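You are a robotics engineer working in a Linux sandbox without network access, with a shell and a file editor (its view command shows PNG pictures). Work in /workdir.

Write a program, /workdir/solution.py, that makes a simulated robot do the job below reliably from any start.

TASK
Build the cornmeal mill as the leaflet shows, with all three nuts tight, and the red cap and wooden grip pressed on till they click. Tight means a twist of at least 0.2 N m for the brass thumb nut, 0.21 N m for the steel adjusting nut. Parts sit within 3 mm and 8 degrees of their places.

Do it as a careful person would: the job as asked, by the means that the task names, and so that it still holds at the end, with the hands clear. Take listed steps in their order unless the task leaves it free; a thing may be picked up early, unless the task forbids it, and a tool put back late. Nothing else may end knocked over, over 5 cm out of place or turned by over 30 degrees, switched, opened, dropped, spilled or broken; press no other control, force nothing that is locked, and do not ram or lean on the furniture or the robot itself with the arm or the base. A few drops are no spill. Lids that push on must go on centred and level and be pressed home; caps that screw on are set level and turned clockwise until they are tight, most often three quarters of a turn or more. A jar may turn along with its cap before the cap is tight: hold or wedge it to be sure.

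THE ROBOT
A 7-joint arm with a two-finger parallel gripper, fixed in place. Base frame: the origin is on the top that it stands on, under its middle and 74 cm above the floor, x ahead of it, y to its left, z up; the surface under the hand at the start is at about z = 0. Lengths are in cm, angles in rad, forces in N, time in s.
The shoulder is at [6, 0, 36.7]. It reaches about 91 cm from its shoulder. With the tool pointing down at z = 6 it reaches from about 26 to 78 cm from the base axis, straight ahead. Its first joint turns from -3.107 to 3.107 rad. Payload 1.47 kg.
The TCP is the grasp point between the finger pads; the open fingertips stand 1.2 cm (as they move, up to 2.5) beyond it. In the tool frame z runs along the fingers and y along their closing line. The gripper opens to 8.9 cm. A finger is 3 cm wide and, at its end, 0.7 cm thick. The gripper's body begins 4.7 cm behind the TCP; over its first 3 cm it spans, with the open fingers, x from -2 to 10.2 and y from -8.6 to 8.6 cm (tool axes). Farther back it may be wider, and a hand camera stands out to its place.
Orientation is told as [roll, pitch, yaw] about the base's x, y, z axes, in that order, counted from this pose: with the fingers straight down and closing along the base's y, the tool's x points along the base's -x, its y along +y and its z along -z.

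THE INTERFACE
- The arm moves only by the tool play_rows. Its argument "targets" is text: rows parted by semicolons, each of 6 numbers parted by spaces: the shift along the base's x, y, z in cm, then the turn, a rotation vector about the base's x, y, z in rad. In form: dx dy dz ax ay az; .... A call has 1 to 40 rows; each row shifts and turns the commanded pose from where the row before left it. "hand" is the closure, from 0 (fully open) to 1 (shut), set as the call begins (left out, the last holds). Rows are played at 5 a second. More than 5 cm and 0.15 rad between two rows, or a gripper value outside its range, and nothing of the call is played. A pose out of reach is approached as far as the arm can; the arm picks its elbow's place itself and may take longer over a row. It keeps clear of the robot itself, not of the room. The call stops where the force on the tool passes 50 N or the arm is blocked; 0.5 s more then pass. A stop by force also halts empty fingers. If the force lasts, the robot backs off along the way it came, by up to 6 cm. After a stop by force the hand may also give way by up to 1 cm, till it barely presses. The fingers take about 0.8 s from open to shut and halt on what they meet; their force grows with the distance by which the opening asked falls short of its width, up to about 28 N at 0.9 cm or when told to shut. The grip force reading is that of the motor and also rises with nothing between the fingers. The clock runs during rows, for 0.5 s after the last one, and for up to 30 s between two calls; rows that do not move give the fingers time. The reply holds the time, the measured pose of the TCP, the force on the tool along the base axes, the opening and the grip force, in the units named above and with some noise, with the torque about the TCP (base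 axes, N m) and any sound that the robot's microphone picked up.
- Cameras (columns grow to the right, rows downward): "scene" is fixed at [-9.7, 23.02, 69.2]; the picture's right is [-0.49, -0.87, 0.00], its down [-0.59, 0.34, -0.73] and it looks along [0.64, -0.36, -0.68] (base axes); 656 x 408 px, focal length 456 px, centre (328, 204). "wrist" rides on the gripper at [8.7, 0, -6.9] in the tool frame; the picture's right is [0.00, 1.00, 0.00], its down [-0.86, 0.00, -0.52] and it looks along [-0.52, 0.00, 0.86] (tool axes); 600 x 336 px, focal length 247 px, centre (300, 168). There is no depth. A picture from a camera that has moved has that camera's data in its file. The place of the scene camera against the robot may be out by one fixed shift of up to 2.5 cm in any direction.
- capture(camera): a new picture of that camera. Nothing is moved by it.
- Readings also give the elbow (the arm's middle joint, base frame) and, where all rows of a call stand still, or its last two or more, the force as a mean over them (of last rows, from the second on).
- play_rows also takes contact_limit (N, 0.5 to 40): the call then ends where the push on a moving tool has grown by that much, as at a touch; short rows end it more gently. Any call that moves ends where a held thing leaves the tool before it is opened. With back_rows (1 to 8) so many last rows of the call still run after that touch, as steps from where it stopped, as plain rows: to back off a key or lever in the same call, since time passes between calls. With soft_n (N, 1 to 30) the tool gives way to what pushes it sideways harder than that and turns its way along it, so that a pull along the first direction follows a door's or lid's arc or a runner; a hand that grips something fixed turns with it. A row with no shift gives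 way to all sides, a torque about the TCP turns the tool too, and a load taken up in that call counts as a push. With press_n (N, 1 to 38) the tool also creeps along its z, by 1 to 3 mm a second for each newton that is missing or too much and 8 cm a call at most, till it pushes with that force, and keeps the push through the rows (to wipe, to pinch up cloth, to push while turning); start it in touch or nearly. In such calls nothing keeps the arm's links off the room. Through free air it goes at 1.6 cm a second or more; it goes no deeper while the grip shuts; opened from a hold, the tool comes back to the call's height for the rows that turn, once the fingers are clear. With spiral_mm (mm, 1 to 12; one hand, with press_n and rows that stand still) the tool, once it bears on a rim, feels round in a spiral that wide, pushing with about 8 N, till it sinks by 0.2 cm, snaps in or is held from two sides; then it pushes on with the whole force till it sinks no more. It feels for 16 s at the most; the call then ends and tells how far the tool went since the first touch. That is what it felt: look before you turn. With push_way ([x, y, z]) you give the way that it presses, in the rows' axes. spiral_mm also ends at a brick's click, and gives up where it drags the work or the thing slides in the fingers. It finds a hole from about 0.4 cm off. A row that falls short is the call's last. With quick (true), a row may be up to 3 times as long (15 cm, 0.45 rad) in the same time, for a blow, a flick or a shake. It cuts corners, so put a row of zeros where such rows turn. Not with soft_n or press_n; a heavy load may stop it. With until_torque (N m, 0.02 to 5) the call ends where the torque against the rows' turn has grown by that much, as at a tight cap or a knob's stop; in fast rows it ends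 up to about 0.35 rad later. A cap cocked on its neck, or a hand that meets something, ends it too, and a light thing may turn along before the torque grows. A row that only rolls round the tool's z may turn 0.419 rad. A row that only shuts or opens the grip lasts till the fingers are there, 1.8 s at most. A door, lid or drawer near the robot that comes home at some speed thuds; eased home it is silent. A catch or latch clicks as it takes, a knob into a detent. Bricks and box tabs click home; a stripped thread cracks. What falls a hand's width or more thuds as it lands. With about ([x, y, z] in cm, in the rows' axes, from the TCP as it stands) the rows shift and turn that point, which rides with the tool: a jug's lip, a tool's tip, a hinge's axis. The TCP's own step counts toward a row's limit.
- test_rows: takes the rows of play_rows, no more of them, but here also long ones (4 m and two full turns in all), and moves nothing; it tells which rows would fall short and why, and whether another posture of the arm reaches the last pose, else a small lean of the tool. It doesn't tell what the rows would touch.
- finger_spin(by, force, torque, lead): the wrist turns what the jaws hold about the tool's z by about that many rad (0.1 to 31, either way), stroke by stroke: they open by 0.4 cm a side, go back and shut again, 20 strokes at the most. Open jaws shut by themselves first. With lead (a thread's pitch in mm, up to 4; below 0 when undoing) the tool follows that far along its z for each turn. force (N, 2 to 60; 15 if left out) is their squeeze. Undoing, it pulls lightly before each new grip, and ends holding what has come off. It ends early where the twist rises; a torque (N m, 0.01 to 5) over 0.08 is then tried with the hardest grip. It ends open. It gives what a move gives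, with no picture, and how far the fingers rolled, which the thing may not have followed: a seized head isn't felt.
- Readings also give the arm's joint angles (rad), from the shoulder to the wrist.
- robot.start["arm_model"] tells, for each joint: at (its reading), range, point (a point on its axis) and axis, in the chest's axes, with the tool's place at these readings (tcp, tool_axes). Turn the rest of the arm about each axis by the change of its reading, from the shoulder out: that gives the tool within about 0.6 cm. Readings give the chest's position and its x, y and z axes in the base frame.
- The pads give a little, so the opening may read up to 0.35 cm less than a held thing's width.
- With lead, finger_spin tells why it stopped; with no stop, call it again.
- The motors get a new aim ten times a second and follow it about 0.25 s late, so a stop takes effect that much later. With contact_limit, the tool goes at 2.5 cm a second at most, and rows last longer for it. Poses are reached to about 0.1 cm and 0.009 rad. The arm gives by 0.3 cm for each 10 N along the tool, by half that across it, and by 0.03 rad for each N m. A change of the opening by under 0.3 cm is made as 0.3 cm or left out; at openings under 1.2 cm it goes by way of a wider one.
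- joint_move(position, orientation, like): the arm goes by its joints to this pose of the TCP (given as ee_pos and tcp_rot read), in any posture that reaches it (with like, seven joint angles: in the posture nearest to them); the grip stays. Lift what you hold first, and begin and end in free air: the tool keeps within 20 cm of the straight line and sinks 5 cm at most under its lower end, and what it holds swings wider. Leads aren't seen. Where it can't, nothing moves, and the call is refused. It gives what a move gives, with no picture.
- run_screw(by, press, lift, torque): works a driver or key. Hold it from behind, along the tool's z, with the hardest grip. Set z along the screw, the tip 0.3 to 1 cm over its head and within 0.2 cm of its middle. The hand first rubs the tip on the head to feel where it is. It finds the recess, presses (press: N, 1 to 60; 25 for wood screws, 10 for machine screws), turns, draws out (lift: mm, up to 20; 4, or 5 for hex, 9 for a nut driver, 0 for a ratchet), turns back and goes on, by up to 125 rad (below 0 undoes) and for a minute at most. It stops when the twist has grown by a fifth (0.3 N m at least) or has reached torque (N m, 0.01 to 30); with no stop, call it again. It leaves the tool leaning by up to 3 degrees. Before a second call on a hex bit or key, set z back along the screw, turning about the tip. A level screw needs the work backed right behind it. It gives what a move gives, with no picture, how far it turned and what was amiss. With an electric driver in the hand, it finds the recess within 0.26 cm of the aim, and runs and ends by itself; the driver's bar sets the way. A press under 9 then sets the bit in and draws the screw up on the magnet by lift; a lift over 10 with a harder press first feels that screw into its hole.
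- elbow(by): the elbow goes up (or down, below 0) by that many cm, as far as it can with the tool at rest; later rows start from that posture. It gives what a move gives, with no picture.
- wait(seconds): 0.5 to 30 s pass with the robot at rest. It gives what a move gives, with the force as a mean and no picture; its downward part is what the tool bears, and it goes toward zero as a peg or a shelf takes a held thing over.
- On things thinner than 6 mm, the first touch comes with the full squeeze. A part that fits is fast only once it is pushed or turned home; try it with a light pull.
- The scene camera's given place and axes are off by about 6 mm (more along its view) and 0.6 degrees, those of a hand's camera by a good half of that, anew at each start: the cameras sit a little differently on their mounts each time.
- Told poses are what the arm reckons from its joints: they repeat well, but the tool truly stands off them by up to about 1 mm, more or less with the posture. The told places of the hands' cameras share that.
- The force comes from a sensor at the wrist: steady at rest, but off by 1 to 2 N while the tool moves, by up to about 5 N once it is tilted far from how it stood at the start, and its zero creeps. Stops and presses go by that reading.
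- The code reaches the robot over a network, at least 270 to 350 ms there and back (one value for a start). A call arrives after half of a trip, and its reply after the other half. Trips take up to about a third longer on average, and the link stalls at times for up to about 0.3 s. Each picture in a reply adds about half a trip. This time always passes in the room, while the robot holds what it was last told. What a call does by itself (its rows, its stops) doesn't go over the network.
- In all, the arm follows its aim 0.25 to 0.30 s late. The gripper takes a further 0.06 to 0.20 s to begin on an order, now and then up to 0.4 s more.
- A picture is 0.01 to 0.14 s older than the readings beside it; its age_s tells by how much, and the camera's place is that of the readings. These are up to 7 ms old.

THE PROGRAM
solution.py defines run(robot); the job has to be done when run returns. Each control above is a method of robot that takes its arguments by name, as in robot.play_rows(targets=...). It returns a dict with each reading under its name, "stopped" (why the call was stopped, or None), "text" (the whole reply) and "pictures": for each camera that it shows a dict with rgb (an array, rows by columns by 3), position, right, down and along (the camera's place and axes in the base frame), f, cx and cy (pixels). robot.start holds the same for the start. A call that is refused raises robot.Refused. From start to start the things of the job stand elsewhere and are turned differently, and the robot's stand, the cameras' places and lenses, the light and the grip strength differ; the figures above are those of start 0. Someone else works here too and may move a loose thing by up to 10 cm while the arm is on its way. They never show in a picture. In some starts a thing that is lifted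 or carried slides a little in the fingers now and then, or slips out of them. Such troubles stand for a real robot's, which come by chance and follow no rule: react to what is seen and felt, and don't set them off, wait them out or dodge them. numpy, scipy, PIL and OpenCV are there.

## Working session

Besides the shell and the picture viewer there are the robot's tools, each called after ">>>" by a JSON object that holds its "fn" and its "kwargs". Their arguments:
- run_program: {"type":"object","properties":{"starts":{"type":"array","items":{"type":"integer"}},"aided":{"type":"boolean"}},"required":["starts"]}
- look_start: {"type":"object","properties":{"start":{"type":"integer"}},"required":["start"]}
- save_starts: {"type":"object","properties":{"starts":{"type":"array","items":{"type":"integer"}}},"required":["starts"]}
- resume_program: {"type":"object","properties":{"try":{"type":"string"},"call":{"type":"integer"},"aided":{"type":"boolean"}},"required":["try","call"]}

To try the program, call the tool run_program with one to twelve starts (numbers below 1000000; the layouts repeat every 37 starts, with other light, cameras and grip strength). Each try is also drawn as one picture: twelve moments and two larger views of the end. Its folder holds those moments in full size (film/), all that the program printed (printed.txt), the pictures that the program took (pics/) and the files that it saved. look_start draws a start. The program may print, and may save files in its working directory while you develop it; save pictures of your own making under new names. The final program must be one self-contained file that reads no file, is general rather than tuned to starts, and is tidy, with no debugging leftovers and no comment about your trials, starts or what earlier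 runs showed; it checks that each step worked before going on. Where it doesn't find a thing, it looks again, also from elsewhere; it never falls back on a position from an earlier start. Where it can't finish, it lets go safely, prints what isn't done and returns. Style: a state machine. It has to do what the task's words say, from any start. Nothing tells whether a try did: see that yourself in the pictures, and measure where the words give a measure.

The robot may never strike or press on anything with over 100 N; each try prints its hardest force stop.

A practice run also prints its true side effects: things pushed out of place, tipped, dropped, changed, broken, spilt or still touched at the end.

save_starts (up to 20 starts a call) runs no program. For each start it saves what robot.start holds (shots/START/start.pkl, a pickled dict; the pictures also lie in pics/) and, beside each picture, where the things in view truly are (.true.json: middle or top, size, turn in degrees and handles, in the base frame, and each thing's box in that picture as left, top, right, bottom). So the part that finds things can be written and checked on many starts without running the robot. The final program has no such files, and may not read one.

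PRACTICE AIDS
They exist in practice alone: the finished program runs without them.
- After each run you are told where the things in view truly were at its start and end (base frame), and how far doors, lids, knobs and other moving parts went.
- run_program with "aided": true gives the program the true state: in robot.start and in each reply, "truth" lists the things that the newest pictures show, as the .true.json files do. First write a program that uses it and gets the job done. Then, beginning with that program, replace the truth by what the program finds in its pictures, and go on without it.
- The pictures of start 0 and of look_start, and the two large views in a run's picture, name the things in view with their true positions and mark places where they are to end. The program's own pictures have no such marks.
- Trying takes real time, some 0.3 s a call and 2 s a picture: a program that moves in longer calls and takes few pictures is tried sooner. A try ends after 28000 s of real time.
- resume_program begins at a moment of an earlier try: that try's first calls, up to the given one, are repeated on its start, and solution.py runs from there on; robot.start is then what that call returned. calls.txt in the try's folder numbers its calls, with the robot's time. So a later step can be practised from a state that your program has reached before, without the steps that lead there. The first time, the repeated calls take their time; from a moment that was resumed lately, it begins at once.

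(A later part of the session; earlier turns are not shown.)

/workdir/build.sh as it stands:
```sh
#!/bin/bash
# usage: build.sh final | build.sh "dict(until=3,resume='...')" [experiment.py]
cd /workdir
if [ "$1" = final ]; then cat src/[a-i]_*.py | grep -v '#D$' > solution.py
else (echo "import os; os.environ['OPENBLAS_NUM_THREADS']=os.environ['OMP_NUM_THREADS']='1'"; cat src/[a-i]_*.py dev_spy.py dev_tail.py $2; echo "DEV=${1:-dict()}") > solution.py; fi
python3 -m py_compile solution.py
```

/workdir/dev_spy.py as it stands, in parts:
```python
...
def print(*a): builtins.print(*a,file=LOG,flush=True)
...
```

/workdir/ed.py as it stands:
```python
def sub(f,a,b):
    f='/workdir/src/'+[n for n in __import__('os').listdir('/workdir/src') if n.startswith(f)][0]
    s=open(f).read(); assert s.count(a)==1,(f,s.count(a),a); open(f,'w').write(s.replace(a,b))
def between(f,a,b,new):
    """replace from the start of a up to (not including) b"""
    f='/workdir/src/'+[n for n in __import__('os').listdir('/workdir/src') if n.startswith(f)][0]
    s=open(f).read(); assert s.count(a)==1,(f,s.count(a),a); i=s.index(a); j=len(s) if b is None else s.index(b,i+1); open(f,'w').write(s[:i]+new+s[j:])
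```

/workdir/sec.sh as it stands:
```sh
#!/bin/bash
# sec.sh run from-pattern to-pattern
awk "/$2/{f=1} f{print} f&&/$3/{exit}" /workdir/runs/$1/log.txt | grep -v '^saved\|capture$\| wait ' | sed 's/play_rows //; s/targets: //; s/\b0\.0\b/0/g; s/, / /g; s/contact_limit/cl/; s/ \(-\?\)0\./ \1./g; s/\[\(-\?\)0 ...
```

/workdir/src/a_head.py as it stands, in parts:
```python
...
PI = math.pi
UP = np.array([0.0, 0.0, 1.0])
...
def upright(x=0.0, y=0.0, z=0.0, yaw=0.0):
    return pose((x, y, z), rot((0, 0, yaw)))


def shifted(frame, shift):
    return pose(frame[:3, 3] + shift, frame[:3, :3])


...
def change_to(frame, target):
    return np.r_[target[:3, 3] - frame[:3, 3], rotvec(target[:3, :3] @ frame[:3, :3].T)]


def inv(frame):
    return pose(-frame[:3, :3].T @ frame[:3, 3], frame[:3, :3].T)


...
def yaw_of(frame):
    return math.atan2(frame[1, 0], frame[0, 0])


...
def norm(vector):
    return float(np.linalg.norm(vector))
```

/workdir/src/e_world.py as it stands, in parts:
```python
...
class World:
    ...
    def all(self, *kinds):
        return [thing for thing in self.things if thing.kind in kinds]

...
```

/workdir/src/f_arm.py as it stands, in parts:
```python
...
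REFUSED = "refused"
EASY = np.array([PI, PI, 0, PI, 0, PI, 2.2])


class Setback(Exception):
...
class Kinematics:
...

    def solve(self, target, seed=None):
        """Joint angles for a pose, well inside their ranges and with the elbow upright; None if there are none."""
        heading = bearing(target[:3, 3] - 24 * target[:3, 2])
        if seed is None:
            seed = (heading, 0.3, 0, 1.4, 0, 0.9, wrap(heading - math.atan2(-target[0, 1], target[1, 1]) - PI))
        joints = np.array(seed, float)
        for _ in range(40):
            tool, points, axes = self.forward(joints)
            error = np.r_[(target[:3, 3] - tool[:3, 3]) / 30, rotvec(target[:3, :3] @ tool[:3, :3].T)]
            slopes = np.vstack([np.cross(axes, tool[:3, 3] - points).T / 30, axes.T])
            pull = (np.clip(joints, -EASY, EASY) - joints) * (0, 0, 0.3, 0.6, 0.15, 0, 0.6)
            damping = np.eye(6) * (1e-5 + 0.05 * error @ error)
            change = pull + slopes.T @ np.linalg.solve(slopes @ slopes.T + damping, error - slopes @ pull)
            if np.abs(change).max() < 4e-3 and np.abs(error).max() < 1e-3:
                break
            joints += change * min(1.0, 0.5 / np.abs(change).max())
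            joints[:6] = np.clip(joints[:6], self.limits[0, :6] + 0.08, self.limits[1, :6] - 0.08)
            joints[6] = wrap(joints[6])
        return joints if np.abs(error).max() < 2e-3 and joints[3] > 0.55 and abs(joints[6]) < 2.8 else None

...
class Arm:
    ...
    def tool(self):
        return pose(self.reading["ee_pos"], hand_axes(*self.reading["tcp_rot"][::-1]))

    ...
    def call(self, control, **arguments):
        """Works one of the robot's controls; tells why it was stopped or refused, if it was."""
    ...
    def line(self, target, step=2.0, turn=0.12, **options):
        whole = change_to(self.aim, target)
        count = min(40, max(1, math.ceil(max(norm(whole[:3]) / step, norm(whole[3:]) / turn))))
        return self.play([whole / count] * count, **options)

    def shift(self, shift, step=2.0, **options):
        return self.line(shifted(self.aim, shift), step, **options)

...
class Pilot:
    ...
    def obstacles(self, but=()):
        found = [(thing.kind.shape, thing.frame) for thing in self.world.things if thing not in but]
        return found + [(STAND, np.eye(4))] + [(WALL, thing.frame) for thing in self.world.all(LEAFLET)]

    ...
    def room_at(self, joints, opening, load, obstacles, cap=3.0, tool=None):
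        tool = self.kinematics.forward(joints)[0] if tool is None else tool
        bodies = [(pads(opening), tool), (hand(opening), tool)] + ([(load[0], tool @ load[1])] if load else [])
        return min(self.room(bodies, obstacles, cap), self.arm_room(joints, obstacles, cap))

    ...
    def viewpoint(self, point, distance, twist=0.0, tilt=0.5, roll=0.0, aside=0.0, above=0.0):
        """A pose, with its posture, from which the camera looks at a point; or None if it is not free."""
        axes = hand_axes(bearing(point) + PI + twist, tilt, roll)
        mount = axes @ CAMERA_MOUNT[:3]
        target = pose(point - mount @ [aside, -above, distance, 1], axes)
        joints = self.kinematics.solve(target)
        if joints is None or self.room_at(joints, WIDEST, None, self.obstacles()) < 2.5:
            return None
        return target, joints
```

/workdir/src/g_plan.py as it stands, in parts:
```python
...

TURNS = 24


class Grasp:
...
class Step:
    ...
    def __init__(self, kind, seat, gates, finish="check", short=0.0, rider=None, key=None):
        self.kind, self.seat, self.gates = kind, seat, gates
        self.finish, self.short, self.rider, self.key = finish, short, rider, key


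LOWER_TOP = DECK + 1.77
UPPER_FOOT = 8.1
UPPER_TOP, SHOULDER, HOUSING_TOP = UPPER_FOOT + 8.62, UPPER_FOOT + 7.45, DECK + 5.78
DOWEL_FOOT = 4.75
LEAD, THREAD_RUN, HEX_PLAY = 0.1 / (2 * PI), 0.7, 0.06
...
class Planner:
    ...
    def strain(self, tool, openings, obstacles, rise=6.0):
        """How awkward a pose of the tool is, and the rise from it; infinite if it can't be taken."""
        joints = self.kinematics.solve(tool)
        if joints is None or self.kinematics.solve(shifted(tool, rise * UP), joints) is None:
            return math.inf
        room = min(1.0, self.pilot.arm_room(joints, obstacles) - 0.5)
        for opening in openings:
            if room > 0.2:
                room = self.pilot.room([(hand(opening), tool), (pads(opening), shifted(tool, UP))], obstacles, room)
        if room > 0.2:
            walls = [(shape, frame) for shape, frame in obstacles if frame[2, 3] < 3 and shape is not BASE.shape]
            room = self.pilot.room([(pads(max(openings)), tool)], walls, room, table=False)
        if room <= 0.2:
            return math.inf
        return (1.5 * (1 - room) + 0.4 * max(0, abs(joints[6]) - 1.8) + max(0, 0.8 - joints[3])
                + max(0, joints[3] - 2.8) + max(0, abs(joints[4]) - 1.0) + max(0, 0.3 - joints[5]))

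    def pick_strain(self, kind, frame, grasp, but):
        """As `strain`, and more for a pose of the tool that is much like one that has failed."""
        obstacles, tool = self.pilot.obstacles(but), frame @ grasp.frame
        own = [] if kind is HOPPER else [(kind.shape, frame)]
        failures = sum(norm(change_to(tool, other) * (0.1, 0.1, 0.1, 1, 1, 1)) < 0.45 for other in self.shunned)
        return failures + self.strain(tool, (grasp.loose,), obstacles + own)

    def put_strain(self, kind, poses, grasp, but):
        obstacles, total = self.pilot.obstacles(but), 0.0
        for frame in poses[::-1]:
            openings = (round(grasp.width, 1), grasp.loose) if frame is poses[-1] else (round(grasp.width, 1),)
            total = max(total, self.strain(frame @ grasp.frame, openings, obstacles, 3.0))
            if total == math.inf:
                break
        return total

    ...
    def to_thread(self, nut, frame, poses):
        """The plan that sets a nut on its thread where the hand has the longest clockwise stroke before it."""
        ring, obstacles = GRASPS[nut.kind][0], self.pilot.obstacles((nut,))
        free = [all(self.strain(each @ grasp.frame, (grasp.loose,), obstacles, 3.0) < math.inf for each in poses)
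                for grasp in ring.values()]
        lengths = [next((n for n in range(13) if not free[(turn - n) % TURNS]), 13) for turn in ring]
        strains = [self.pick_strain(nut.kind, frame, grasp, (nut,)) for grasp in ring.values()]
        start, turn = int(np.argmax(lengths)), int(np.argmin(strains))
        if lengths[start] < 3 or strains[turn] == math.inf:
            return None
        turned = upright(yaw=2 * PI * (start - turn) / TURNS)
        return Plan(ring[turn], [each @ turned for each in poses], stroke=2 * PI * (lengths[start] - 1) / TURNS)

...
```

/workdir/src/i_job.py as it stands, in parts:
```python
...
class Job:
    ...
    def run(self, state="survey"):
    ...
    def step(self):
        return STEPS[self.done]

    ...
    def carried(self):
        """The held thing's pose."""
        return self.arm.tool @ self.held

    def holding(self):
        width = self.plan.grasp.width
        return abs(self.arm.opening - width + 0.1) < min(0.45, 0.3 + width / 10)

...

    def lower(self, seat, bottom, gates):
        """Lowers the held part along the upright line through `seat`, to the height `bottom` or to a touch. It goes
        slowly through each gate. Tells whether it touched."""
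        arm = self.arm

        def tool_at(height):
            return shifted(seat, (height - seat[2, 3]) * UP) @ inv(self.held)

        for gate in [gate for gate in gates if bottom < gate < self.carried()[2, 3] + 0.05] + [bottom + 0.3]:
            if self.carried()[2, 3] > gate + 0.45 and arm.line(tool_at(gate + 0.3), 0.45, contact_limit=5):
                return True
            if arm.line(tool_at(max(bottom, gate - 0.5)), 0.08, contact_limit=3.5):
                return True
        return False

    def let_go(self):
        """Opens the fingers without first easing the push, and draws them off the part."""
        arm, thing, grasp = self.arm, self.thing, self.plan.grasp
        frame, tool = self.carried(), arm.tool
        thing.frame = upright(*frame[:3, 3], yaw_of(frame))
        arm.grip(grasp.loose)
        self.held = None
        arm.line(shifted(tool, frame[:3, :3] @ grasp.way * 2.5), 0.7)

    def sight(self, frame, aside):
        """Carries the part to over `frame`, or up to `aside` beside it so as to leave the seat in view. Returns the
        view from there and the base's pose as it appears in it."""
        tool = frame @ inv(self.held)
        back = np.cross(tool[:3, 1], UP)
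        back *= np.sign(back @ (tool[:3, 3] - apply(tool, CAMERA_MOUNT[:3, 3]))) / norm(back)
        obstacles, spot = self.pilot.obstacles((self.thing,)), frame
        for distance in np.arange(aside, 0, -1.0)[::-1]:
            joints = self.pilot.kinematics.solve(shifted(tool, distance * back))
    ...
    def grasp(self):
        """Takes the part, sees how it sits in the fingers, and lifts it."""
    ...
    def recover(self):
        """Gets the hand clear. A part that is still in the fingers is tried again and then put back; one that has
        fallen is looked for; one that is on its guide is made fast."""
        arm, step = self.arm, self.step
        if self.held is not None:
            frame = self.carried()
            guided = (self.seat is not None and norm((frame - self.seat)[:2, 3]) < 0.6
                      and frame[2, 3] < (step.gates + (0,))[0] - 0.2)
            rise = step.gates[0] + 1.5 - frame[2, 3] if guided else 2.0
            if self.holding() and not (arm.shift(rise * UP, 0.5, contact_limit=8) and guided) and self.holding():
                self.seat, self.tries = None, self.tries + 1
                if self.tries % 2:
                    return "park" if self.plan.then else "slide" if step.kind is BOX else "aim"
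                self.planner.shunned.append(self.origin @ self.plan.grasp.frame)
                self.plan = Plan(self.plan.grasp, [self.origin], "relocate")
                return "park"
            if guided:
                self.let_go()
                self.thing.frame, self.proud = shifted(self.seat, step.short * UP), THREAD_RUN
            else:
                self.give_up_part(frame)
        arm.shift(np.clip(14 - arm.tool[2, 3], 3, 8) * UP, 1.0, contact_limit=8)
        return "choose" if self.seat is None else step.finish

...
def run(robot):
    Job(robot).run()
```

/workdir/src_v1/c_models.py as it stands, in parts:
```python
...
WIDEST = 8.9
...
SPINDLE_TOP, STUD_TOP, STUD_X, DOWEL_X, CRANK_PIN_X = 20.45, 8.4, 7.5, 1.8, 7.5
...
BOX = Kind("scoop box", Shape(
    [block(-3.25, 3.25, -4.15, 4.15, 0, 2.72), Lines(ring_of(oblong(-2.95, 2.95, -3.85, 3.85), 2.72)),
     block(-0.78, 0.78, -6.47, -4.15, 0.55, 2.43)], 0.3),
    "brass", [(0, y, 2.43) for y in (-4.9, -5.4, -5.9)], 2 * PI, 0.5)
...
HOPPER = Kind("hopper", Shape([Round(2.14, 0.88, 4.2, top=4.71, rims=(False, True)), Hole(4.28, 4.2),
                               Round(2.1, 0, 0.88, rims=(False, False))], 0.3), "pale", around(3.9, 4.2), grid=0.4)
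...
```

```bash
cd /workdir; grep ' wait ' runs/036_start0/log.txt | cut -c1-160; head -5 runs/036_start0/calls.txt; tail -12 runs/036_start0/calls.txt | cut -c1-200
```

```text
  #261 t488.8 wait {seconds: 0.5} -> [56.49, -6.65, 11.42] [-0.004, 0.599, -2.016] F [-0.1, -0.1, -0.8] M [0.02, -0.02, 0.0] o 2.2 28.1    || base[55.3, -7.3, 1
  #263 t492.6 wait {seconds: 0.5} -> [56.5, -6.63, 11.07] [0.0, 0.6, -2.014] F [-0.1, 0.1, -0.8] M [-0.01, -0.02, 0.01] o 2.2 28.1    
  #265 t496.5 wait {seconds: 0.5} -> [56.48, -6.61, 11.0] [-0.003, 0.6, -2.15] F [-1.9, 1.5, 0.2] M [0.05, 0.02, 0.05] o 2.2 27.6    
  #267 t499.5 wait {seconds: 0.5} -> [56.6, -6.71, 11.0] [-0.004, 0.598, -1.941] F [-1.1, 0.2, -0.3] M [0.01, 0.01, 0.01] o 2.2 27.4    || bearing[56.8, -6.3, 8
  #269 t502.5 wait {seconds: 0.5} -> [56.56, -6.68, 11.0] [0.002, 0.602, -1.995] F [-0.2, 0.0, -0.4] M [0.01, -0.02, 0.0] o 2.2 27.8    
1 1.4 s play_rows
2 3.3 s play_rows
3 4.7 s elbow
4 6.8 s joint_move
5 8.1 s wait
261 478.4 s play_rows
262 481.5 s play_rows
263 487.6 s play_rows
264 488.8 s wait
265 491.3 s play_rows
266 492.6 s wait
267 495.2 s play_rows
268 496.5 s wait
269 498.2 s play_rows
270 499.5 s wait
271 501.2 s play_rows
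272 502.5 s wait
```

```bash
cd /workdir; cat > x2.py <<'E'
def experiment(job):
    arm=job.arm; seat=job.seat
    def play(rows,lim):
        about=(job.carried()[:3,3]+0.4*UP-arm.tool[:3,3]).tolist()
        text = ";".join(" ".join(f"{value:.5f}" for value in row) for row in rows)
        s=arm.call('play_rows',targets=text,about=about,contact_limit=lim); arm.aim=arm.tool
        return s
    def wriggle(down,turn=0.14,lim=8):
        return play([np.array([0,0,-down/8,0,0,s*turn]) for s in (1,1,-1,-1,-1,-1,1,1)],lim)
    def at(z): return shifted(seat,(z-seat[2,3])*UP)@inv(job.held)
    jams=0
    for k in range(24):
        z=9.0 if k%2==0 else 19.0; sign=1 if k%2==0 else -1
        for tries in range(6):
            s=arm.line(at(z),0.45,contact_limit=5)
            if not s: break
            jams+=1; print('JAM',k,tries,job.carried()[2,3])
            print('wriggle',wriggle(sign*0.6),job.carried()[2,3])
            arm.line(at(job.carried()[2,3]),0.3)
        if s: break
    print('jams',jams,k)
E
./build.sh "dict(resume='/workdir/runs/034_start0/st_260.pkl',fresh=1)" x2.py
```

```text
(no output)
```

>>> {"fn": "resume_program", "kwargs": {"try": "034_start0", "call": 262, "aided": true}}

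```text
start 0: the program ran to its end; ended at 663 s after 58 calls; force stops 0; side effects: mill bearing is still touched; picture: runs/037_start0/film.png
truly, at the start (base frame, cm): cornmeal mill base middle [55.3, -7.3, 10.3], turned -55.0 degrees; meal scoop box middle [36.2, 0.3, 1.8], turned -46.0 degrees; steel dowel middle [39.4, 24.1, 2.2], turned -46.0 degrees; steel dowel middle [42.9, 20.5, 2.2], turned -46.0 degrees; lower grinding burr middle [34.0, 18.2, 1.3], turned -46.0 degrees; bronze bearing middle [39.3, 12.8, 0.9], turned -46.0 degrees; upper grinding burr middle [48.2, 11.5, 4.7], turned -46.0 degrees; green burr housing middle [80.3, -18.0, 3.3], turned -45.0 degrees; cream hopper middle [78.3, -30.9, 2.5], turned -45.0 degrees; green crank middle [65.8, -34.1, 2.2], turned 146.0 degrees; black spacer middle [23.3, 8.4, 0.9], turned -46.0 degrees; brass thumb nut middle [28.3, 13.3, 1.3], turned -46.0 degrees; brass thumb nut middle [33.2, 8.3, 1.3], turned -46.0 degrees; steel adjusting nut middle [26.3, 2.4, 1.1], turned 155.0 degrees; red spindle cap middle [63.3, -25.8, 1.3], turned -45.0 degrees; wooden crank grip middle [69.3, -21.2, 2.8], turned -45.0 degrees
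truly, at the end (base frame, cm): cornmeal mill base middle [55.3, -7.3, 10.3], turned -55.0 degrees; meal scoop box middle [53.9, -8.2, 2.6], turned -55.0 degrees; steel dowel middle [55.8, -4.9, 6.3], turned 50.0 degrees; lower grinding burr middle [56.7, -6.3, 7.1], turned 126.0 degrees; bronze bearing middle [56.7, -6.2, 19.4], turned -98.0 degrees; upper grinding burr middle [48.2, 11.5, 4.7], turned -46.0 degrees; green burr housing middle [80.3, -18.0, 3.3], turned -45.0 degrees; cream hopper middle [78.3, -30.9, 2.5], turned -45.0 degrees; black spacer middle [23.3, 8.4, 0.9], turned -46.0 degrees; brass thumb nut middle [28.3, 13.3, 1.3], turned -46.0 degrees; brass thumb nut middle [33.2, 8.3, 1.3], turned -46.0 degrees; steel adjusting nut middle [26.3, 2.4, 1.1], turned 155.0 degrees; wooden crank grip middle [69.3, -21.2, 2.8], turned -45.0 degrees; mill leaflet middle [74.1, 10.4, 13.3], turned -45.0 degrees; pale yellow enamel tray middle [74.2, -26.2, 0.6], turned -45.0 degrees; speckled enamel tray middle [36.7, 10.4, 0.8], turned -46.0 degrees
```

```bash
cd /workdir; W=200 ./sec.sh 037_start0 '#' 'cpu' | sed 's/about: [^]]*\]//' | head -90
```

```text
 #262 t488.4 {(25 [-.026 .028 -11.028 -.001 -.001 .001]) cl: 5} -> [56.52 -6.65 13.59] [-.004 .601 -2.016] F [-.5 .3 -.1] M [.02 -.02 .02] o 2.2 27.8 row 24: touch || bearing[56.8 -6.3 11.0] y-92 t1 z
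JAM 0 0 10.499154973852937
 #263 t490.8 {(8 [0 0 -.6])  cl: 8} -> [56.51 -6.61 12.96] [-.002 .595 -2.014] F [.9 -1.3 -.3] M [-.03 -.03 .02] o 2.16 27.5 || bearing
wriggle None 9.866461633978727
 #264 t491.9 {(1 [-.055 -.011 -.001 .003 -.002 0])} -> [56.47 -6.66 12.97] [.005 .604 -2.011] F [2.9 -1.2 -1.3] M [-.04 -.12 -.02] o 2.16 28.1 || bearing[56.7 -6.3 10.4] y-92 t1 z9.9
 #265 t493.1 {(2 [0 0 -.866]) cl: 5} -> [56.45 -6.67 12.15] [.005 .604 -2.011] F [2.2 -1.5 -.4] M [-.03 -.08 .01] o 2.16 27.6 || bearing[56.7 -6.3 9.5] y-92 t1 z9.1
 #266 t495.6 {(23 [0 0 10.0]) cl: 5} -> [56.46 -6.67 15.0] [.001 .604 -2.014] F [2.3 -1.1 -1.0] M [-.04 -.07 -.01] o 2.16 28.0 row 9: touch || bearing[56.7 -6.3 12.4] y-92 t1 z11.9
JAM 1 0 11.910533431057715
 #267 t498.1 {(8 [0 0 .6])  cl: 8} -> [56.46 -6.66 15.75] [0 .602 -2.009] F [2.6 -1.5 -.8] M [-.03 -.15 -.03] o 2.16 28.2 || bearing[5
wriggle None 12.65960422682312
 #268 t499.1 {(1 [-.005 .039 .002 -.003 .003 -.003])} -> [56.46 -6.66 15.75] [.002 .602 -2.009] F [2.6 -1.5 -1.1] M [-.03 -.13 -.03] o 2.16 27.9 
 #269 t502.5 {(15 [0 0 6.34]) cl: 5} -> [56.46 -6.67 20.14] [-.001 .603 -2.012] F [1.7 -1.1 -.1] M [0 -.06 0] o 2.16 27.9 row 13: touch || bearing[56.7 -6.3 17.5] y-92 t1 z17.0
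JAM 1 1 17.050064274408633
 #270 t504.9 {(8 [0 0 .6])  cl: 8} -> [56.44 -6.65 20.84] [.002 .595 -2.012] F [4.0 -1.5 -1.2] M [-.02 -.09 -.02] o 2.16 28.0 || dowel
wriggle None 17.74647125670687
 #271 t505.9 {(1 [.015 .029 -.001 .004 .001 .001])} -> [56.44 -6.65 20.84] [.002 .595 -2.012] F [3.5 -1.5 -.8] M [-.01 -.09 -.01] o 2.16 27.9 
 #272 t507.4 {(3 [0 0 1.254]) cl: 5} -> [56.45 -6.66 22.03] [-.003 .604 -2.012] F [3.9 -2.1 -1.8] M [-.04 -.13 -.03] o 2.16 28.1 || bearing[56.7 -6.3 19.4] y-92 t1 z18.9
 #273 t512.8 {(23 [0 0 -10.0]) cl: 5} -> [56.46 -6.65 12.25] [-.005 .604 -2.015] F [2.1 -1.7 .2] M [-.04 -.07 .01] o 2.16 27.8 || bearing[56.7 -6.3 9.7] y-92 t1 z9.2
 #274 t515.9 {(23 [0 0 10.0]) cl: 5} -> [56.45 -6.65 16.06] [-.003 .602 -2.014] F [1.3 -1.2 -1.1] M [-.02 -.07 0] o 2.16 28.1 row 11: touch || bearing[56.7 -6.3 13.5] y-92 t1 z13.0
JAM 3 0 12.969607456810785
 #275 t518.3 {(8 [0 0 .6])  cl: 8} -> [56.48 -6.64 16.74] [-.003 .6 -2.018] F [2.1 -2.3 .1] M [-.05 -.13 -.02] o 2.16 28.1 || bearing[5
wriggle None 13.64869416488993
 #276 t519.3 {(1 [-.025 .019 .001 -.002 -0 .004])} -> [56.47 -6.64 16.74] [0 .599 -2.012] F [3.2 -2.6 -1.7] M [-.06 -.12 -.01] o 2.16 28.3 || bearing[56.7 -6.3 14.1] y-92 t1 z13.7
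 #277 t522.6 {(12 [0 0 5.351]) cl: 5} -> [56.46 -6.61 22.13] [0 .599 -2.012] F [4.6 -2.5 -2.2] M [-.03 -.12 -.01] o 2.16 27.3 || bearing[56.7 -6.3 19.5] y-92 t1 z19.0
 #278 t525.7 {(23 [0 0 -10.0]) cl: 5} -> [56.46 -6.64 17.98] [.003 .599 -2.007] F [3.6 -2.7 -1.5] M [-.01 -.08 .01] o 2.16 27.7 row 12: touch || bearing[56.7 -6.3 15.4] y-92 t1 z14.9
JAM 4 0 14.88825655054795
 #279 t527.5 {(8 [0 0 -.6])  cl: 8} -> [56.54 -6.63 17.73] [.005 .593 -1.881] F [2.5 -1.8 -1.6] M [-.02 -.05 0] o 2.16 27.6 row 5: touc
wriggle row 5: touch 14.63563293928884
 #280 t528.9 {(2 [-.085 .009 -.002 .007 .003 -.129])} -> [56.48 -6.63 17.73] [-.002 .6 -2.019] F [1.1 -1.4 -.1] M [-.03 -.06 0] o 2.16 28.0 || bearing[56.7 -6.3 15.1] y-93 t1 z14.7
 #281 t532.3 {(13 [0 0 -5.636]) cl: 5} -> [56.5 -6.62 12.2] [-.003 .602 -2.023] F [0 -.1 -.7] M [-.01 0 .02] o 2.16 27.3 || bearing[56.8 -6.2 9.6] y-93 t1 z9.1
 #282 t537.8 {(23 [0 0 10.0]) cl: 5} -> [56.48 -6.62 22.05] [-.003 .6 -2.023] F [-.2 0 -.9] M [.01 -.04 0] o 2.16 27.8 || bearing[56.7 -6.3 19.5] y-93 t1 z19.0
 #283 t542.3 {(23 [0 0 -10.0]) cl: 5} -> [56.5 -6.67 14.86] [-.002 .602 -2.021] F [-.7 .1 .2] M [.01 -.06 .02] o 2.16 27.9 row 19: touch || bearing[56.8 -6.3 12.3] y-93 t1 z11.8
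JAM 6 0 11.769604066222017
 #284 t544.8 {(8 [0 0 -.6])  cl: 8} -> [56.48 -6.68 14.18] [-.009 .604 -2.025] F [.2 -.3 -.6] M [.01 -.01 .02] o 2.16 28.5 || bearing[
wriggle None 11.090601951055428
 #285 t545.8 {(1 [-.025 .059 .003 -.008 -.003 .007])} -> [56.47 -6.65 14.24] [.004 .593 -2.009] F [1.8 -1.2 -.5] M [0 -.04 .01] o 2.16 28.0 || bearing[56.7 -6.3 11.6] y-97 t0 z11.2
 #286 t547.6 {(5 [0 0 -2.091]) cl: 5} -> [56.48 -6.62 12.13] [.002 .593 -2.011] F [1.1 -.8 -.5] M [0 -.05 .01] o 2.16 28.1 || bearing[56.7 -6.3 9.5] y-97 t0 z9.1
 #287 t553.1 {(23 [0 0 10.0]) cl: 5} -> [56.46 -6.62 22.02] [.002 .593 -2.011] F [.3 -.5 -.8] M [-.01 -.03 0] o 2.16 27.5 || bearing[56.7 -6.2 19.4] y-97 t0 z19.0
 #288 t558.5 {(23 [0 0 -10.0]) cl: 5} -> [56.48 -6.63 12.14] [.002 .593 -2.011] F [.8 -.6 -.3] M [-.03 -.02 .03] o 2.16 28.3 || bearing[56.7 -6.3 9.5] y-98 t0 z9.1
 #289 t564.0 {(23 [0 0 10.0]) cl: 5} -> [56.46 -6.63 22.07] [.002 .593 -2.011] F [.3 -.5 -.7] M [.01 -.03 .01] o 2.16 28.1 || bearing[56.7 -6.2 19.5] y-98 t0 z19.0
 #290 t569.4 {(23 [0 0 -10.0]) cl: 5} -> [56.48 -6.64 12.16] [.002 .593 -2.011] F [.6 -.5 -.3] M [-.04 -.01 .01] o 2.16 27.4 || bearing[56.7 -6.3 9.6] y-98 t0 z9.1
 #291 t574.8 {(23 [0 0 10.0]) cl: 5} -> [56.45 -6.63 22.02] [.002 .593 -2.011] F [.2 -.1 -.7] M [-.02 -.03 0] o 2.16 27.2 || bearing[56.7 -6.3 19.4] y-98 t0 z19.0
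 #292 t580.3 {(23 [0 0 -10.0]) cl: 5} -> [56.46 -6.64 12.19] [.005 .593 -2.009] F [2.3 -1.0 -.4] M [-.03 -.05 .01] o 2.16 28.3 
 #293 t585.7 {(23 [0 0 10.0]) cl: 5} -> [56.44 -6.63 22.0] [.002 .594 -2.01] F [.4 -.3 -.7] M [-.02 0 .03] o 2.16 28.1 
 #294 t591.1 {(23 [0 0 -10.0]) cl: 5} -> [56.46 -6.63 12.15] [.002 .594 -2.01] F [.3 -.3 -.3] M [-.04 -.01 .02] o 2.16 28.2 
 #295 t596.6 {(23 [0 0 10.0]) cl: 5} -> [56.46 -6.62 22.05] [.002 .594 -2.01] F [.2 -.1 -.7] M [0 0 0] o 2.16 27.9 
 #296 t602.0 {(23 [0 0 -10.0]) cl: 5} -> [56.47 -6.64 12.13] [.005 .593 -2.009] F [1.3 -.7 0] M [-.05 0 .02] o 2.16 28.0 
 #297 t607.5 {(23 [0 0 10.0]) cl: 5} -> [56.46 -6.62 21.96] [.005 .593 -2.009] F [1.0 -.6 -1.2] M [-.01 -.02 0] o 2.16 28.5 
 #298 t612.9 {(23 [0 0 -10.0]) cl: 5} -> [56.48 -6.63 12.13] [.007 .593 -2.007] F [2.8 -.9 -.6] M [-.06 -.05 .01] o 2.16 27.9 
 #299 t618.4 {(23 [0 0 10.0]) cl: 5} -> [56.46 -6.63 22.01] [.005 .594 -2.009] F [.3 -.3 -.9] M [0 -.01 .01] o 2.16 27.5 
 #300 t623.8 {(23 [0 0 -10.0]) cl: 5} -> [56.43 -6.6 12.21] [.009 .594 -2.007] F [2.7 -1.3 .6] M [-.04 -.04 .02] o 2.16 28.4 || bearing[56.7 -6.3 9.6] y-98 t1 z9.1
 #301 t627.7 {(23 [0 0 10.0]) cl: 5} -> [56.46 -6.63 17.76] [.005 .593 -2.009] F [1.8 -1.1 -1.4] M [-.02 -.01 .02] o 2.16 28.0 row 15: touch || bearing[56.7 -6.3 15.2] y-98 t0 z14.7
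JAM 21 0 14.665632939288841
 #302 t630.1 {(8 [0 0 .6])  cl: 8} -> [56.47 -6.62 18.49] [.007 .592 -2.009] F [2.1 -2.1 -.4] M [0 -.03 .02] o 2.16 27.9 || bearing[56.
wriggle None 15.395235384556669
 #303 t631.2 {(1 [-.015 -.001 -.003 .009 .004 0])} -> [56.47 -6.64 18.5] [.002 .6 -2.01] F [3.2 -2.1 -1.3] M [-.03 -.06 0] o 2.16 27.7 || bearing[56.7 -6.3 15.9] y-98 t0 z15.5
 #304 t633.6 {(9 [0 0 3.605]) cl: 5} -> [56.45 -6.64 20.86] [-.002 .6 -2.012] F [1.5 -1.4 -1.0] M [-.05 -.06 .01] o 2.16 28.1 row 8: touch || bearing[56.7 -6.2 18.3] y-98 t0 z17.8
JAM 21 1 17.768690769648757
 #305 t636.0 {(8 [0 0 .6])  cl: 8} -> [56.45 -6.63 21.57] [.004 .597 -2.012] F [2.7 -2.4 -1.1] M [-.04 -.05 .01] o 2.12 27.8 || bearing
wriggle None 18.477372356287702
 #306 t637.0 {(1 [.005 .009 -.001 .003 .004 .002])} -> [56.46 -6.64 21.57] [-.002 .598 -2.013] F [2.5 -2.2 .2] M [-.05 -.08 .01] o 2.12 27.9 || bearing[56.7 -6.2 19.0] y-98 t0 z18.5
 #307 t638.3 {(2 [0 0 .523]) cl: 5} -> [56.45 -6.64 22.0] [-.004 .597 -2.013] F [4.1 -2.5 -2.4] M [-.05 -.07 .03] o 2.12 27.6 || bearing[56.7 -6.2 19.4] y-98 t0 z19.0
 #308 t643.7 {(23 [0 0 -10.0]) cl: 5} -> [56.48 -6.66 12.18] [-.004 .598 -2.013] F [1.8 -2.3 .3] M [-.05 -.04 .03] o 2.12 27.9 
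 #309 t646.4 {(23 [0 0 10.0]) cl: 5} -> [56.44 -6.65 15.21] [-.007 .598 -2.016] F [1.5 -1.5 -.8] M [-.02 -.03 .02] o 2.12 28.3 row 9: touch || bearing[56.7 -6.3 12.6] y-98 t0 z12.1
JAM 23 0 12.117830040272555
 #310 t648.8 {(8 [0 0 .6])  cl: 8} -> [56.46 -6.67 15.87] [-.007 .602 -2.014] F [2.4 -2.5 -.2] M [-.04 -.07 .01] o 2.12 27.6 || bearing[
wriggle None 12.779644158321876
 #311 t649.9 {(1 [-.005 .049 .002 -.005 -.002 -.002])} -> [56.46 -6.66 15.87] [-.003 .599 -2.009] F [2.3 -3.4 -1.0] M [-.07 -.07 .01] o 2.12 28.5 
 #312 t652.4 {(14 [0 0 6.22]) cl: 5} -> [56.46 -6.63 18.59] [0 .599 -2.007] F [3.5 -2.3 -1.1] M [-.03 -.09 0] o 2.12 28.1 row 8: touch || bearing[56.7 -6.3 16.0] y-98 t0 z15.5
JAM 23 1 15.498238919029452
 #313 t654.8 {(8 [0 0 .6])  cl: 8} -> [56.47 -6.64 19.16] [.003 .595 -2.007] F [2.0 -3.8 -.8] M [-.07 -.01 .02] o 2.12 28.8 || bearing
wriggle None 16.06647947487164
 #314 t655.9 {(1 [-.015 .019 -.001 .004 .002 -.004])} -> [56.48 -6.64 19.16] [-.003 .594 -2.014] F [2.9 -3.7 -1.1] M [-.09 -.07 .02] o 2.12 27.8 || bearing[56.7 -6.3 16.6] y-98 t1 z16.1
 #315 t657.5 {(7 [0 0 2.933]) cl: 5} -> [56.44 -6.62 20.04] [.004 .593 -2.009] F [3.6 -2.7 -.6] M [-.05 -.1 .01] o 2.12 27.6 row 4: touch || bearing[56.7 -6.3 17.5] y-98 t1 z17.0
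JAM 23 2 16.945620053781226
 #316 t659.9 {(8 [0 0 .6])  cl: 8} -> [56.43 -6.63 20.63] [0 .601 -2.018] F [3.5 -3.8 -.4] M [-.05 -.07 .01] o 2.12 27.6 || bearing[56.
wriggle None 17.539146033219822
 #317 t661.0 {(1 [.025 .009 .001 -.002 .002 .006])} -> [56.45 -6.64 20.63] [-.009 .599 -2.011] F [2.5 -3.7 -.9] M [-.11 -.05 .02] o 2.12 27.9 || bearing[56.7 -6.2 18.0] y-98 t1 z17.6
 #318 t662.6 {(4 [0 0 1.461]) cl: 5} -> [56.47 -6.65 22.0] [-.009 .599 -2.011] F [3.1 -3.9 -2.4] M [-.1 -.09 0] o 2.12 27.6 || bearing[56.7 -6.2 19.4] y-98 t1 z19.0
jams 11 23
cpu 1
```

```bash
cd /workdir; export OMP_NUM_THREADS=1 OPENBLAS_NUM_THREADS=1; cat > e1.py <<'E'
exec(open('ed.py').read())
sub('f','''    def solve(self, target, seed=None):
        """Joint angles for a pose, well inside their ranges and with the elbow upright; None if there are none."""''','''    def solve(self, target, seed=None, wrist=2.95):
        """Joint angles for a pose, well inside their ranges and with the elbow upright; None if there are none.
        The last joint keeps within `wrist`."""''')
sub('f',"abs(joints[6]) < 2.8 else None","abs(joints[6]) < wrist else None")
sub('f','''        joints = self.kinematics.solve(target)
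        if joints is None or self.room_at(joints, WIDEST''','''        joints = self.kinematics.solve(target, wrist=HANDY_WRIST)
        if joints is None or self.room_at(joints, WIDEST''')
sub('f',"EASY = np.array([PI, PI, 0, PI, 0, PI, 2.2])\n","EASY = np.array([PI, PI, 0, PI, 0, PI, 2.2])\nHANDY_WRIST = 2.7\n")
sub('g','''        """How awkward a pose of the tool is, and the rise from it; infinite if it can't be taken."""
        joints = self.kinematics.solve(tool)
''','''        """How awkward a pose of the tool is, and the rise from it; infinite if it can't be taken. Poses much like
        one that has failed count as very awkward."""
        joints = self.kinematics.solve(tool, wrist=HANDY_WRIST)
''')
sub('g','''        return (1.5 * (1 - room) + 0.4 * max(0, abs(joints[6]) - 1.8) + max(0, 0.8 - joints[3])
                + max(0, joints[3] - 2.8) + max(0, abs(joints[4]) - 1.0) + max(0, 0.3 - joints[5]))
''','''        failures = sum(norm(change_to(tool, other) * (0.1, 0.1, 0.1, 1, 1, 1)) < 0.45 for other in self.shunned)
        return (1.5 * (1 - room) + 0.4 * max(0, abs(joints[6]) - 1.8) + max(0, 0.8 - joints[3]) + SHUNNED * failures
                + max(0, joints[3] - 2.8) + max(0, abs(joints[4]) - 1.0) + max(0, 0.3 - joints[5]))
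''')
between('g','        """As `strain`, and more for a pose','    def put_strain','''        own = [] if kind is HOPPER else [(kind.shape, frame)]
        return self.strain(frame @ grasp.frame, (grasp.loose,), self.pilot.obstacles(but) + own)

''')
sub('g',"obstacles, 3.0) < math.inf for each in poses)","obstacles, 3.0) < SHUNNED for each in poses)")
sub('g',"TURNS = 24\n","TURNS = 24\nSHUNNED = 5.0\n")
between('i','    def lower(self, seat','    def let_go','''    def lower(self, seat, bottom, gates):
        """Lowers the held part along the upright line through `seat`, to the height `bottom` or to a stop. It goes
        slowly through each gate. Tells whether it met a stop."""
        for gate in [gate for gate in gates if bottom < gate < self.carried()[2, 3] + 0.05] + [bottom + 0.3]:
            if self.carried()[2, 3] > gate + 0.45 and self.guide(seat, gate + 0.3, 0.45, 5):
                return True
            if self.guide(seat, max(bottom, gate - 0.5), 0.08, 3.5):
                return True
        return False

    def guide(self, seat, height, step, limit):
        """Takes the held part to a height on the upright line through `seat`. Where it binds on the spindle, it is
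        twisted to and fro as it goes on. Tells whether it met a stop."""
        arm = self.arm

        def tool_at(level, turn=0.0):
            return upright(*seat[:2, 3], level, yaw_of(seat) + turn) @ inv(self.held)

        while arm.line(tool_at(height), step, contact_limit=limit):
            level = self.carried()[2, 3]
            if self.seat is None or not self.holding() or not self.step.may_bind(level):
                return True
            way = np.clip(height - level, -0.5, 0.5)
            twists = (0.25, 0.25), (0.75, -0.25), (1.0, 0.0)
            if any(arm.line(tool_at(level + share * way, turn), contact_limit=8) for share, turn in twists):
                arm.line(tool_at(self.carried()[2, 3]))
            print('wriggled', level, self.carried()[2, 3])  #D
            if abs(self.carried()[2, 3] - level) < 0.15:
                return True
        return False

''')
sub('g','''        self.finish, self.short, self.rider, self.key = finish, short, rider, key
''','''        self.finish, self.short, self.rider, self.key = finish, short, rider, key

    def may_bind(self, height):
        """Whether the part's foot at that height is on its way along the spindle, with nothing to stop it there."""
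        return (self.finish == "check" and self.seat[2, 3] + self.short + 0.15 < height < SPINDLE_TOP
                and all(abs(height - gate) > 0.3 for gate in self.gates))
''')
sub('i','''            rise = step.gates[0] + 1.5 - frame[2, 3] if guided else 2.0
            if self.holding() and not (arm.shift(rise * UP, 0.5, contact_limit=8) and guided) and self.holding():
                self.seat, self.tries = None, self.tries + 1
                if self.tries % 2:
                    return "park" if self.plan.then else "slide" if step.kind is BOX else "aim"
                self.planner.shunned.append(self.origin @ self.plan.grasp.frame)
''','''            top = step.gates[0] + 1.5 if guided else frame[2, 3] + 2.0
            line = upright(*frame[:2, 3], 0, yaw_of(frame))
            if self.holding() and not (self.guide(line, top, 0.45, 8) and guided) and self.holding():
                self.seat, self.tries = None, self.tries + 1
                if self.tries % 2:
                    return "park" if self.plan.then else "slide" if step.kind is BOX else "aim"
                self.planner.shunned += [each @ self.plan.grasp.frame for each in (self.origin, self.plan.poses[-1])]
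''')
E
python3 e1.py; ./build.sh "dict(save=('insert','screw','press','aim','recover','seek'))"; grep -n "seat\[2, 3\]" src/i_job.py | head -20
```

```text
232:        self.seat = upright(*point[:2], point[2] - gate + step.seat[2, 3], yaw)
233:        if self.arm.line(shifted(self.seat, (over[2, 3] - step.seat[2, 3] + 1.0) * UP) @ inv(self.held), 1.0):
240:        depth = step.gates[-1] - step.seat[2, 3]
243:        return self.carried()[2, 3] < self.seat[2, 3] + allowed
248:        gates = [gate + seat[2, 3] - step.seat[2, 3] for gate in step.gates]
268:                seat = upright(*now[:2, 3], seat[2, 3], yaw_of(now))
273:            arm.line(shifted(seat, (self.carried()[2, 3] - seat[2, 3]) * UP) @ inv(self.held), 0.3)
389:        proud = max(0.0, thing.position[2] - self.seat[2, 3])
```

>>> {"fn": "run_program", "kwargs": {"starts": [0,5,6,7], "aided": true}}

```text
start 0: the program ran to its end; ended at 273 s after 141 calls; force stops 0; side effects: none; picture: runs/038_start0/film.png
truly, at the start (base frame, cm): cornmeal mill base middle [55.3, -7.3, 10.3], turned -55.0 degrees; meal scoop box middle [36.2, 0.3, 1.8], turned -46.0 degrees; steel dowel middle [39.4, 24.1, 2.2], turned -46.0 degrees; steel dowel middle [42.9, 20.5, 2.2], turned -46.0 degrees; lower grinding burr middle [34.0, 18.2, 1.3], turned -46.0 degrees; bronze bearing middle [39.3, 12.8, 0.9], turned -46.0 degrees; upper grinding burr middle [48.2, 11.5, 4.7], turned -46.0 degrees; green burr housing middle [80.3, -18.0, 3.3], turned -45.0 degrees; cream hopper middle [78.3, -30.9, 2.5], turned -45.0 degrees; green crank middle [65.8, -34.1, 2.2], turned 146.0 degrees; black spacer middle [23.3, 8.4, 0.9], turned -46.0 degrees; brass thumb nut middle [28.3, 13.3,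 1.3], turned -46.0 degrees; brass thumb nut middle [33.2, 8.3, 1.3], turned -46.0 degrees; steel adjusting nut middle [26.3, 2.4, 1.1], turned 155.0 degrees; red spindle cap middle [63.3, -25.8, 1.3], turned -45.0 degrees; wooden crank grip middle [69.3, -21.2, 2.8], turned -45.0 degrees
truly, at the end (base frame, cm): cornmeal mill base middle [55.3, -7.3, 10.3], turned -55.0 degrees; meal scoop box middle [33.8, -1.8, 2.0], turned -44.0 degrees; steel dowel middle [39.4, 24.1, 2.2], turned -46.0 degrees; steel dowel middle [42.9, 20.5, 2.2], turned -46.0 degrees; lower grinding burr middle [34.0, 18.2, 1.3], turned -46.0 degrees; bronze bearing middle [39.3, 12.8, 0.9], turned -46.0 degrees; upper grinding burr middle [48.2, 11.5, 4.7], turned -46.0 degrees; green burr housing middle [80.3, -18.0, 3.3], turned -45.0 degrees; cream hopper middle [78.3, -30.9, 2.5], turned -45.0 degrees; green crank middle [65.8, -34.1, 2.2], turned 146.0 degrees; black spacer middle [23.3, 8.4, 0.9], turned -46.0 degrees; brass thumb nut middle [28.3, 13.3, 1.3], turned -46.0 degrees; brass thumb nut middle [33.2, 8.3, 1.3], turned -46.0 degrees; steel adjusting nut middle [26.3, 2.4, 1.1], turned 155.0 degrees; red spindle cap middle [63.3, -25.8, 1.3], turned -45.0 degrees; wooden crank grip middle [69.3, -21.2, 2.8], turned -45.0 degrees

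start 5: the program ran to its end; ended at 1660 s after 870 calls; force stops 0; side effects: none; picture: runs/038_start5/film.png
truly, at the start (base frame, cm): cornmeal mill base middle [48.4, 34.5, 10.3], turned 0.0 degrees; meal scoop box middle [30.8, 26.6, 1.8], turned 0.0 degrees; steel dowel middle [21.0, 45.5, 2.2], turned 0.0 degrees; lower grinding burr middle [16.5, 37.5, 1.3], turned 0.0 degrees; bronze bearing middle [24.0, 37.5, 0.9], turned 0.0 degrees; upper grinding burr middle [31.2, 43.0, 4.7], turned 0.0 degrees; green burr housing middle [76.4, 42.7, 3.3], turned -6.0 degrees; cream hopper middle [83.1, 31.5, 2.5], turned -6.0 degrees; green crank middle [79.1, 21.5, 2.2], turned -180.0 degrees; black spacer middle [21.0, 23.6, 0.9], turned -12.0 degrees; brass thumb nut middle [16.0, 30.0, 1.3], turned 0.0 degrees; brass thumb nut middle [23.0, 30.0, 1.3], turned 0.0 degrees; steel adjusting nut middle [25.9, 13.5, 0.7], turned 33.0 degrees; red spindle cap middle [68.3, 25.9, 1.3], turned -6.0 degrees; wooden crank grip middle [70.0, 33.3, 2.8], turned -6.0 degrees
truly, at the end (base frame, cm): cornmeal mill base middle [48.4, 34.6, 10.3], turned 0.0 degrees; meal scoop box middle [48.5, 32.8, 2.6], turned 0.0 degrees; upper grinding burr middle [48.5, 36.3, 12.4], turned -104.0 degrees; green burr housing middle [48.4, 36.4, 9.1], turned 0.0 degrees; cream hopper middle [48.5, 36.3, 13.1], turned 40.0 degrees; green crank middle [52.0, 37.3, 17.3], turned 17.0 degrees; black spacer middle [21.0, 23.6, 0.9], turned -12.0 degrees; brass thumb nut middle [55.9, 36.3, 7.8], turned 30.0 degrees; brass thumb nut middle [40.9, 36.3, 7.8], turned -171.0 degrees; steel adjusting nut middle [25.9, 13.5, 0.7], turned 33.0 degrees; red spindle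 cap middle [68.3, 25.9, 1.3], turned -6.0 degrees; wooden crank grip middle [70.0, 33.3, 2.8], turned -6.0 degrees

start 6: the program ran to its end; ended at 1766 s after 920 calls; force stops 0; side effects: none; picture: runs/038_start6/film.png
truly, at the start (base frame, cm): cornmeal mill base middle [54.7, -6.6, 10.3], turned -44.0 degrees; meal scoop box middle [36.1, 0.2, 1.8], turned -47.0 degrees; steel dowel middle [40.0, 23.9, 2.2], turned -47.0 degrees; steel dowel middle [43.4, 20.2, 2.2], turned -47.0 degrees; lower grinding burr middle [34.5, 18.1, 1.3], turned -47.0 degrees; bronze bearing middle [39.5, 12.6, 0.9], turned -47.0 degrees; upper grinding burr middle [48.4, 11.0, 4.7], turned -47.0 degrees; green burr housing middle [80.3, -18.0, 3.3], turned -45.0 degrees; cream hopper middle [78.3, -30.9, 2.5], turned -45.0 degrees; green crank middle [68.5, -36.2, 2.2], turned -45.0 degrees; black spacer middle [22.1, -4.7, 0.5], turned 135.0 degrees; brass thumb nut middle [28.6, 13.4, 1.3], turned -47.0 degrees; brass thumb nut middle [33.3, 8.2, 1.3], turned -47.0 degrees; steel adjusting nut middle [28.2, 3.5, 1.1], turned -47.0 degrees; red spindle cap middle [63.3, -25.8, 1.3], turned -45.0 degrees; wooden crank grip middle [69.3, -21.2, 2.8], turned -45.0 degrees
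truly, at the end (base frame, cm): cornmeal mill base middle [54.7, -6.6, 10.3], turned -44.0 degrees; meal scoop box middle [53.6, -7.8, 2.6], turned -44.0 degrees; upper grinding burr middle [56.0, -5.3, 12.4], turned -41.0 degrees; green burr housing middle [56.0, -5.3, 9.1], turned -44.0 degrees; cream hopper middle [56.0, -5.3, 13.1], turned -15.0 degrees; green crank middle [58.5, -7.8, 17.4], turned -44.0 degrees; black spacer middle [55.9, -5.3, 17.2], turned 140.0 degrees; brass thumb nut middle [61.3, -10.6, 7.8], turned -152.0 degrees; brass thumb nut middle [50.6, -0.1, 7.8], turned -31.0 degrees; steel adjusting nut middle [55.9, -5.3, 18.4], turned 97.0 degrees; red spindle cap middle [55.9, -5.3, 20.4], turned -44.0 degrees; wooden crank grip middle [61.4, -10.5, 19.2], turned -28.0 degrees; mill leaflet middle [74.1, 10.4, 13.3], turned -45.0 degrees; speckled enamel tray middle [36.9, 10.2, 0.8], turned -47.0 degrees; pale yellow enamel tray middle [74.2, -26.2, 0.6], turned -45.0 degrees

start 7: the program ran to its end; ended at 1762 s after 928 calls; force stops 0; side effects: none; picture: runs/038_start7/film.png
truly, at the start (base frame, cm): cornmeal mill base middle [58.0, -10.9, 10.3], turned -39.0 degrees; meal scoop box middle [37.1, -6.5, 1.8], turned -45.0 degrees; steel dowel middle [40.0, 17.3, 2.2], turned -45.0 degrees; steel dowel middle [43.5, 13.8, 2.2], turned -45.0 degrees; lower grinding burr middle [34.6, 11.3, 1.3], turned -45.0 degrees; bronze bearing middle [40.0, 6.0, 0.9], turned -45.0 degrees; upper grinding burr middle [48.9, 4.8, 4.7], turned -45.0 degrees; green burr housing middle [80.3, -25.1, 3.3], turned -45.0 degrees; cream hopper middle [78.3, -38.0, 2.5], turned -45.0 degrees; green crank middle [53.0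, -52.3, 1.8], turned -1.0 degrees; black spacer middle [23.2, -13.2, 0.5], turned -117.0 degrees; brass thumb nut middle [29.0, 6.4, 1.3], turned -45.0 degrees; brass thumb nut middle [33.9, 1.4, 1.3], turned -45.0 degrees; steel adjusting nut middle [26.9, -2.9, 1.1], turned 106.0 degrees; red spindle cap middle [63.3, -32.9, 1.3], turned -45.0 degrees; wooden crank grip middle [69.3, -28.3, 2.8], turned -45.0 degrees
truly, at the end (base frame, cm): cornmeal mill base middle [58.1, -10.9, 10.3], turned -39.0 degrees; meal scoop box middle [57.1, -12.3, 2.6], turned -39.0 degrees; upper grinding burr middle [59.2, -9.5, 12.4], turned -37.0 degrees; green burr housing middle [59.2, -9.5, 9.1], turned -39.0 degrees; cream hopper middle [59.3, -9.4, 13.1], turned 21.0 degrees; green crank middle [61.9, -11.7, 17.4], turned -39.0 degrees; black spacer middle [59.2, -9.5, 17.2], turned -90.0 degrees; brass thumb nut middle [53.3, -4.8, 7.8], turned 156.0 degrees; brass thumb nut middle [65.0, -14.3, 7.8], turned 41.0 degrees; steel adjusting nut middle [59.2, -9.6, 18.4], turned -107.0 degrees; red spindle cap middle [59.2, -9.6, 20.4], turned -54.0 degrees; wooden crank grip middle [65.0, -14.2, 19.2], turned -24.0 degrees; mill leaflet middle [74.1, 3.4, 13.3], turned -45.0 degrees; speckled enamel tray middle [37.5, 3.5, 0.8], turned -45.0 degrees; pale yellow enamel tray middle [74.2, -33.2, 0.6], turned -45.0 degrees
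```

```bash
cd /workdir; cat > sb.sh <<'E'
#!/bin/bash
# sb.sh run... : setbacks and notable lines
for r in "$@"; do echo "--- $r"; awk '/^  #/{n=$1} /^== /{st=$3" "$4} /^[a-z]+: |^wriggled|^Not done|^The mill|^Traceback|Error|^refresh|^relocate/{print n, st, "|", substr($0,1,150)}' /workdir/runs/$r/log.txt; done
E
chmod +x sb.sh; ./sb.sh 038_start{0,5,6,7}
```

```text
--- 038_start0
#67 scoop box | slide: the arm was stopped on its way (stopped in row 1: the held thing left the tool; the commanded pose is now the measured one)
#90 scoop box | slide: the arm was stopped on its way (stopped in row 2: the held thing left the tool; the commanded pose is now the measured one)
#98 scoop box | choose: the scoop box can't be reached
#105 scoop box | choose: the scoop box can't be reached
#112 scoop box | choose: the scoop box can't be reached
#119 scoop box | choose: the scoop box can't be reached
#126 scoop box | choose: the scoop box can't be reached
#133 scoop box | choose: the scoop box can't be reached
#140 scoop box | choose: the scoop box can't be reached
#141 scoop box | Not done: scoop box, dowel, dowel, lower burr, bearing, upper burr, housing, thumb nut, thumb nut, hopper, crank, spacer, adjusting nut, wooden grip, 
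--- 038_start5
#228 lower burr | wriggled 17.153931291339088 16.70493078186343
#268 bearing  | wriggled 15.26928746398826 14.728373004505318
#272 bearing  | wriggled 10.720711261475843 10.280240078841
#277 bearing  | wriggled 8.270240078841 8.480711261475843
#281 bearing  | wriggled 8.200711261475842 8.143648574531474
#700 crank  | check: the crank is not on its seat
#757 crank  | seek: the crank is not in sight
#813 crank  | seek: the crank is not in sight
#869 crank  | seek: the crank is not in sight
#870 crank  | Not done: crank, spacer, adjusting nut, wooden grip, red cap.
--- 038_start6
#57 scoop box | approach: the scoop box is not where it was
#920   | The mill is built.
--- 038_start7
#255 bearing  | wriggled 19.980137919400953 20.012125154574857
#264 bearing  | wriggled 15.300647705904304 14.831629226094476
#298 upper burr | wriggled 9.600133627933044 9.163448719527445
#928   | The mill is built.
```

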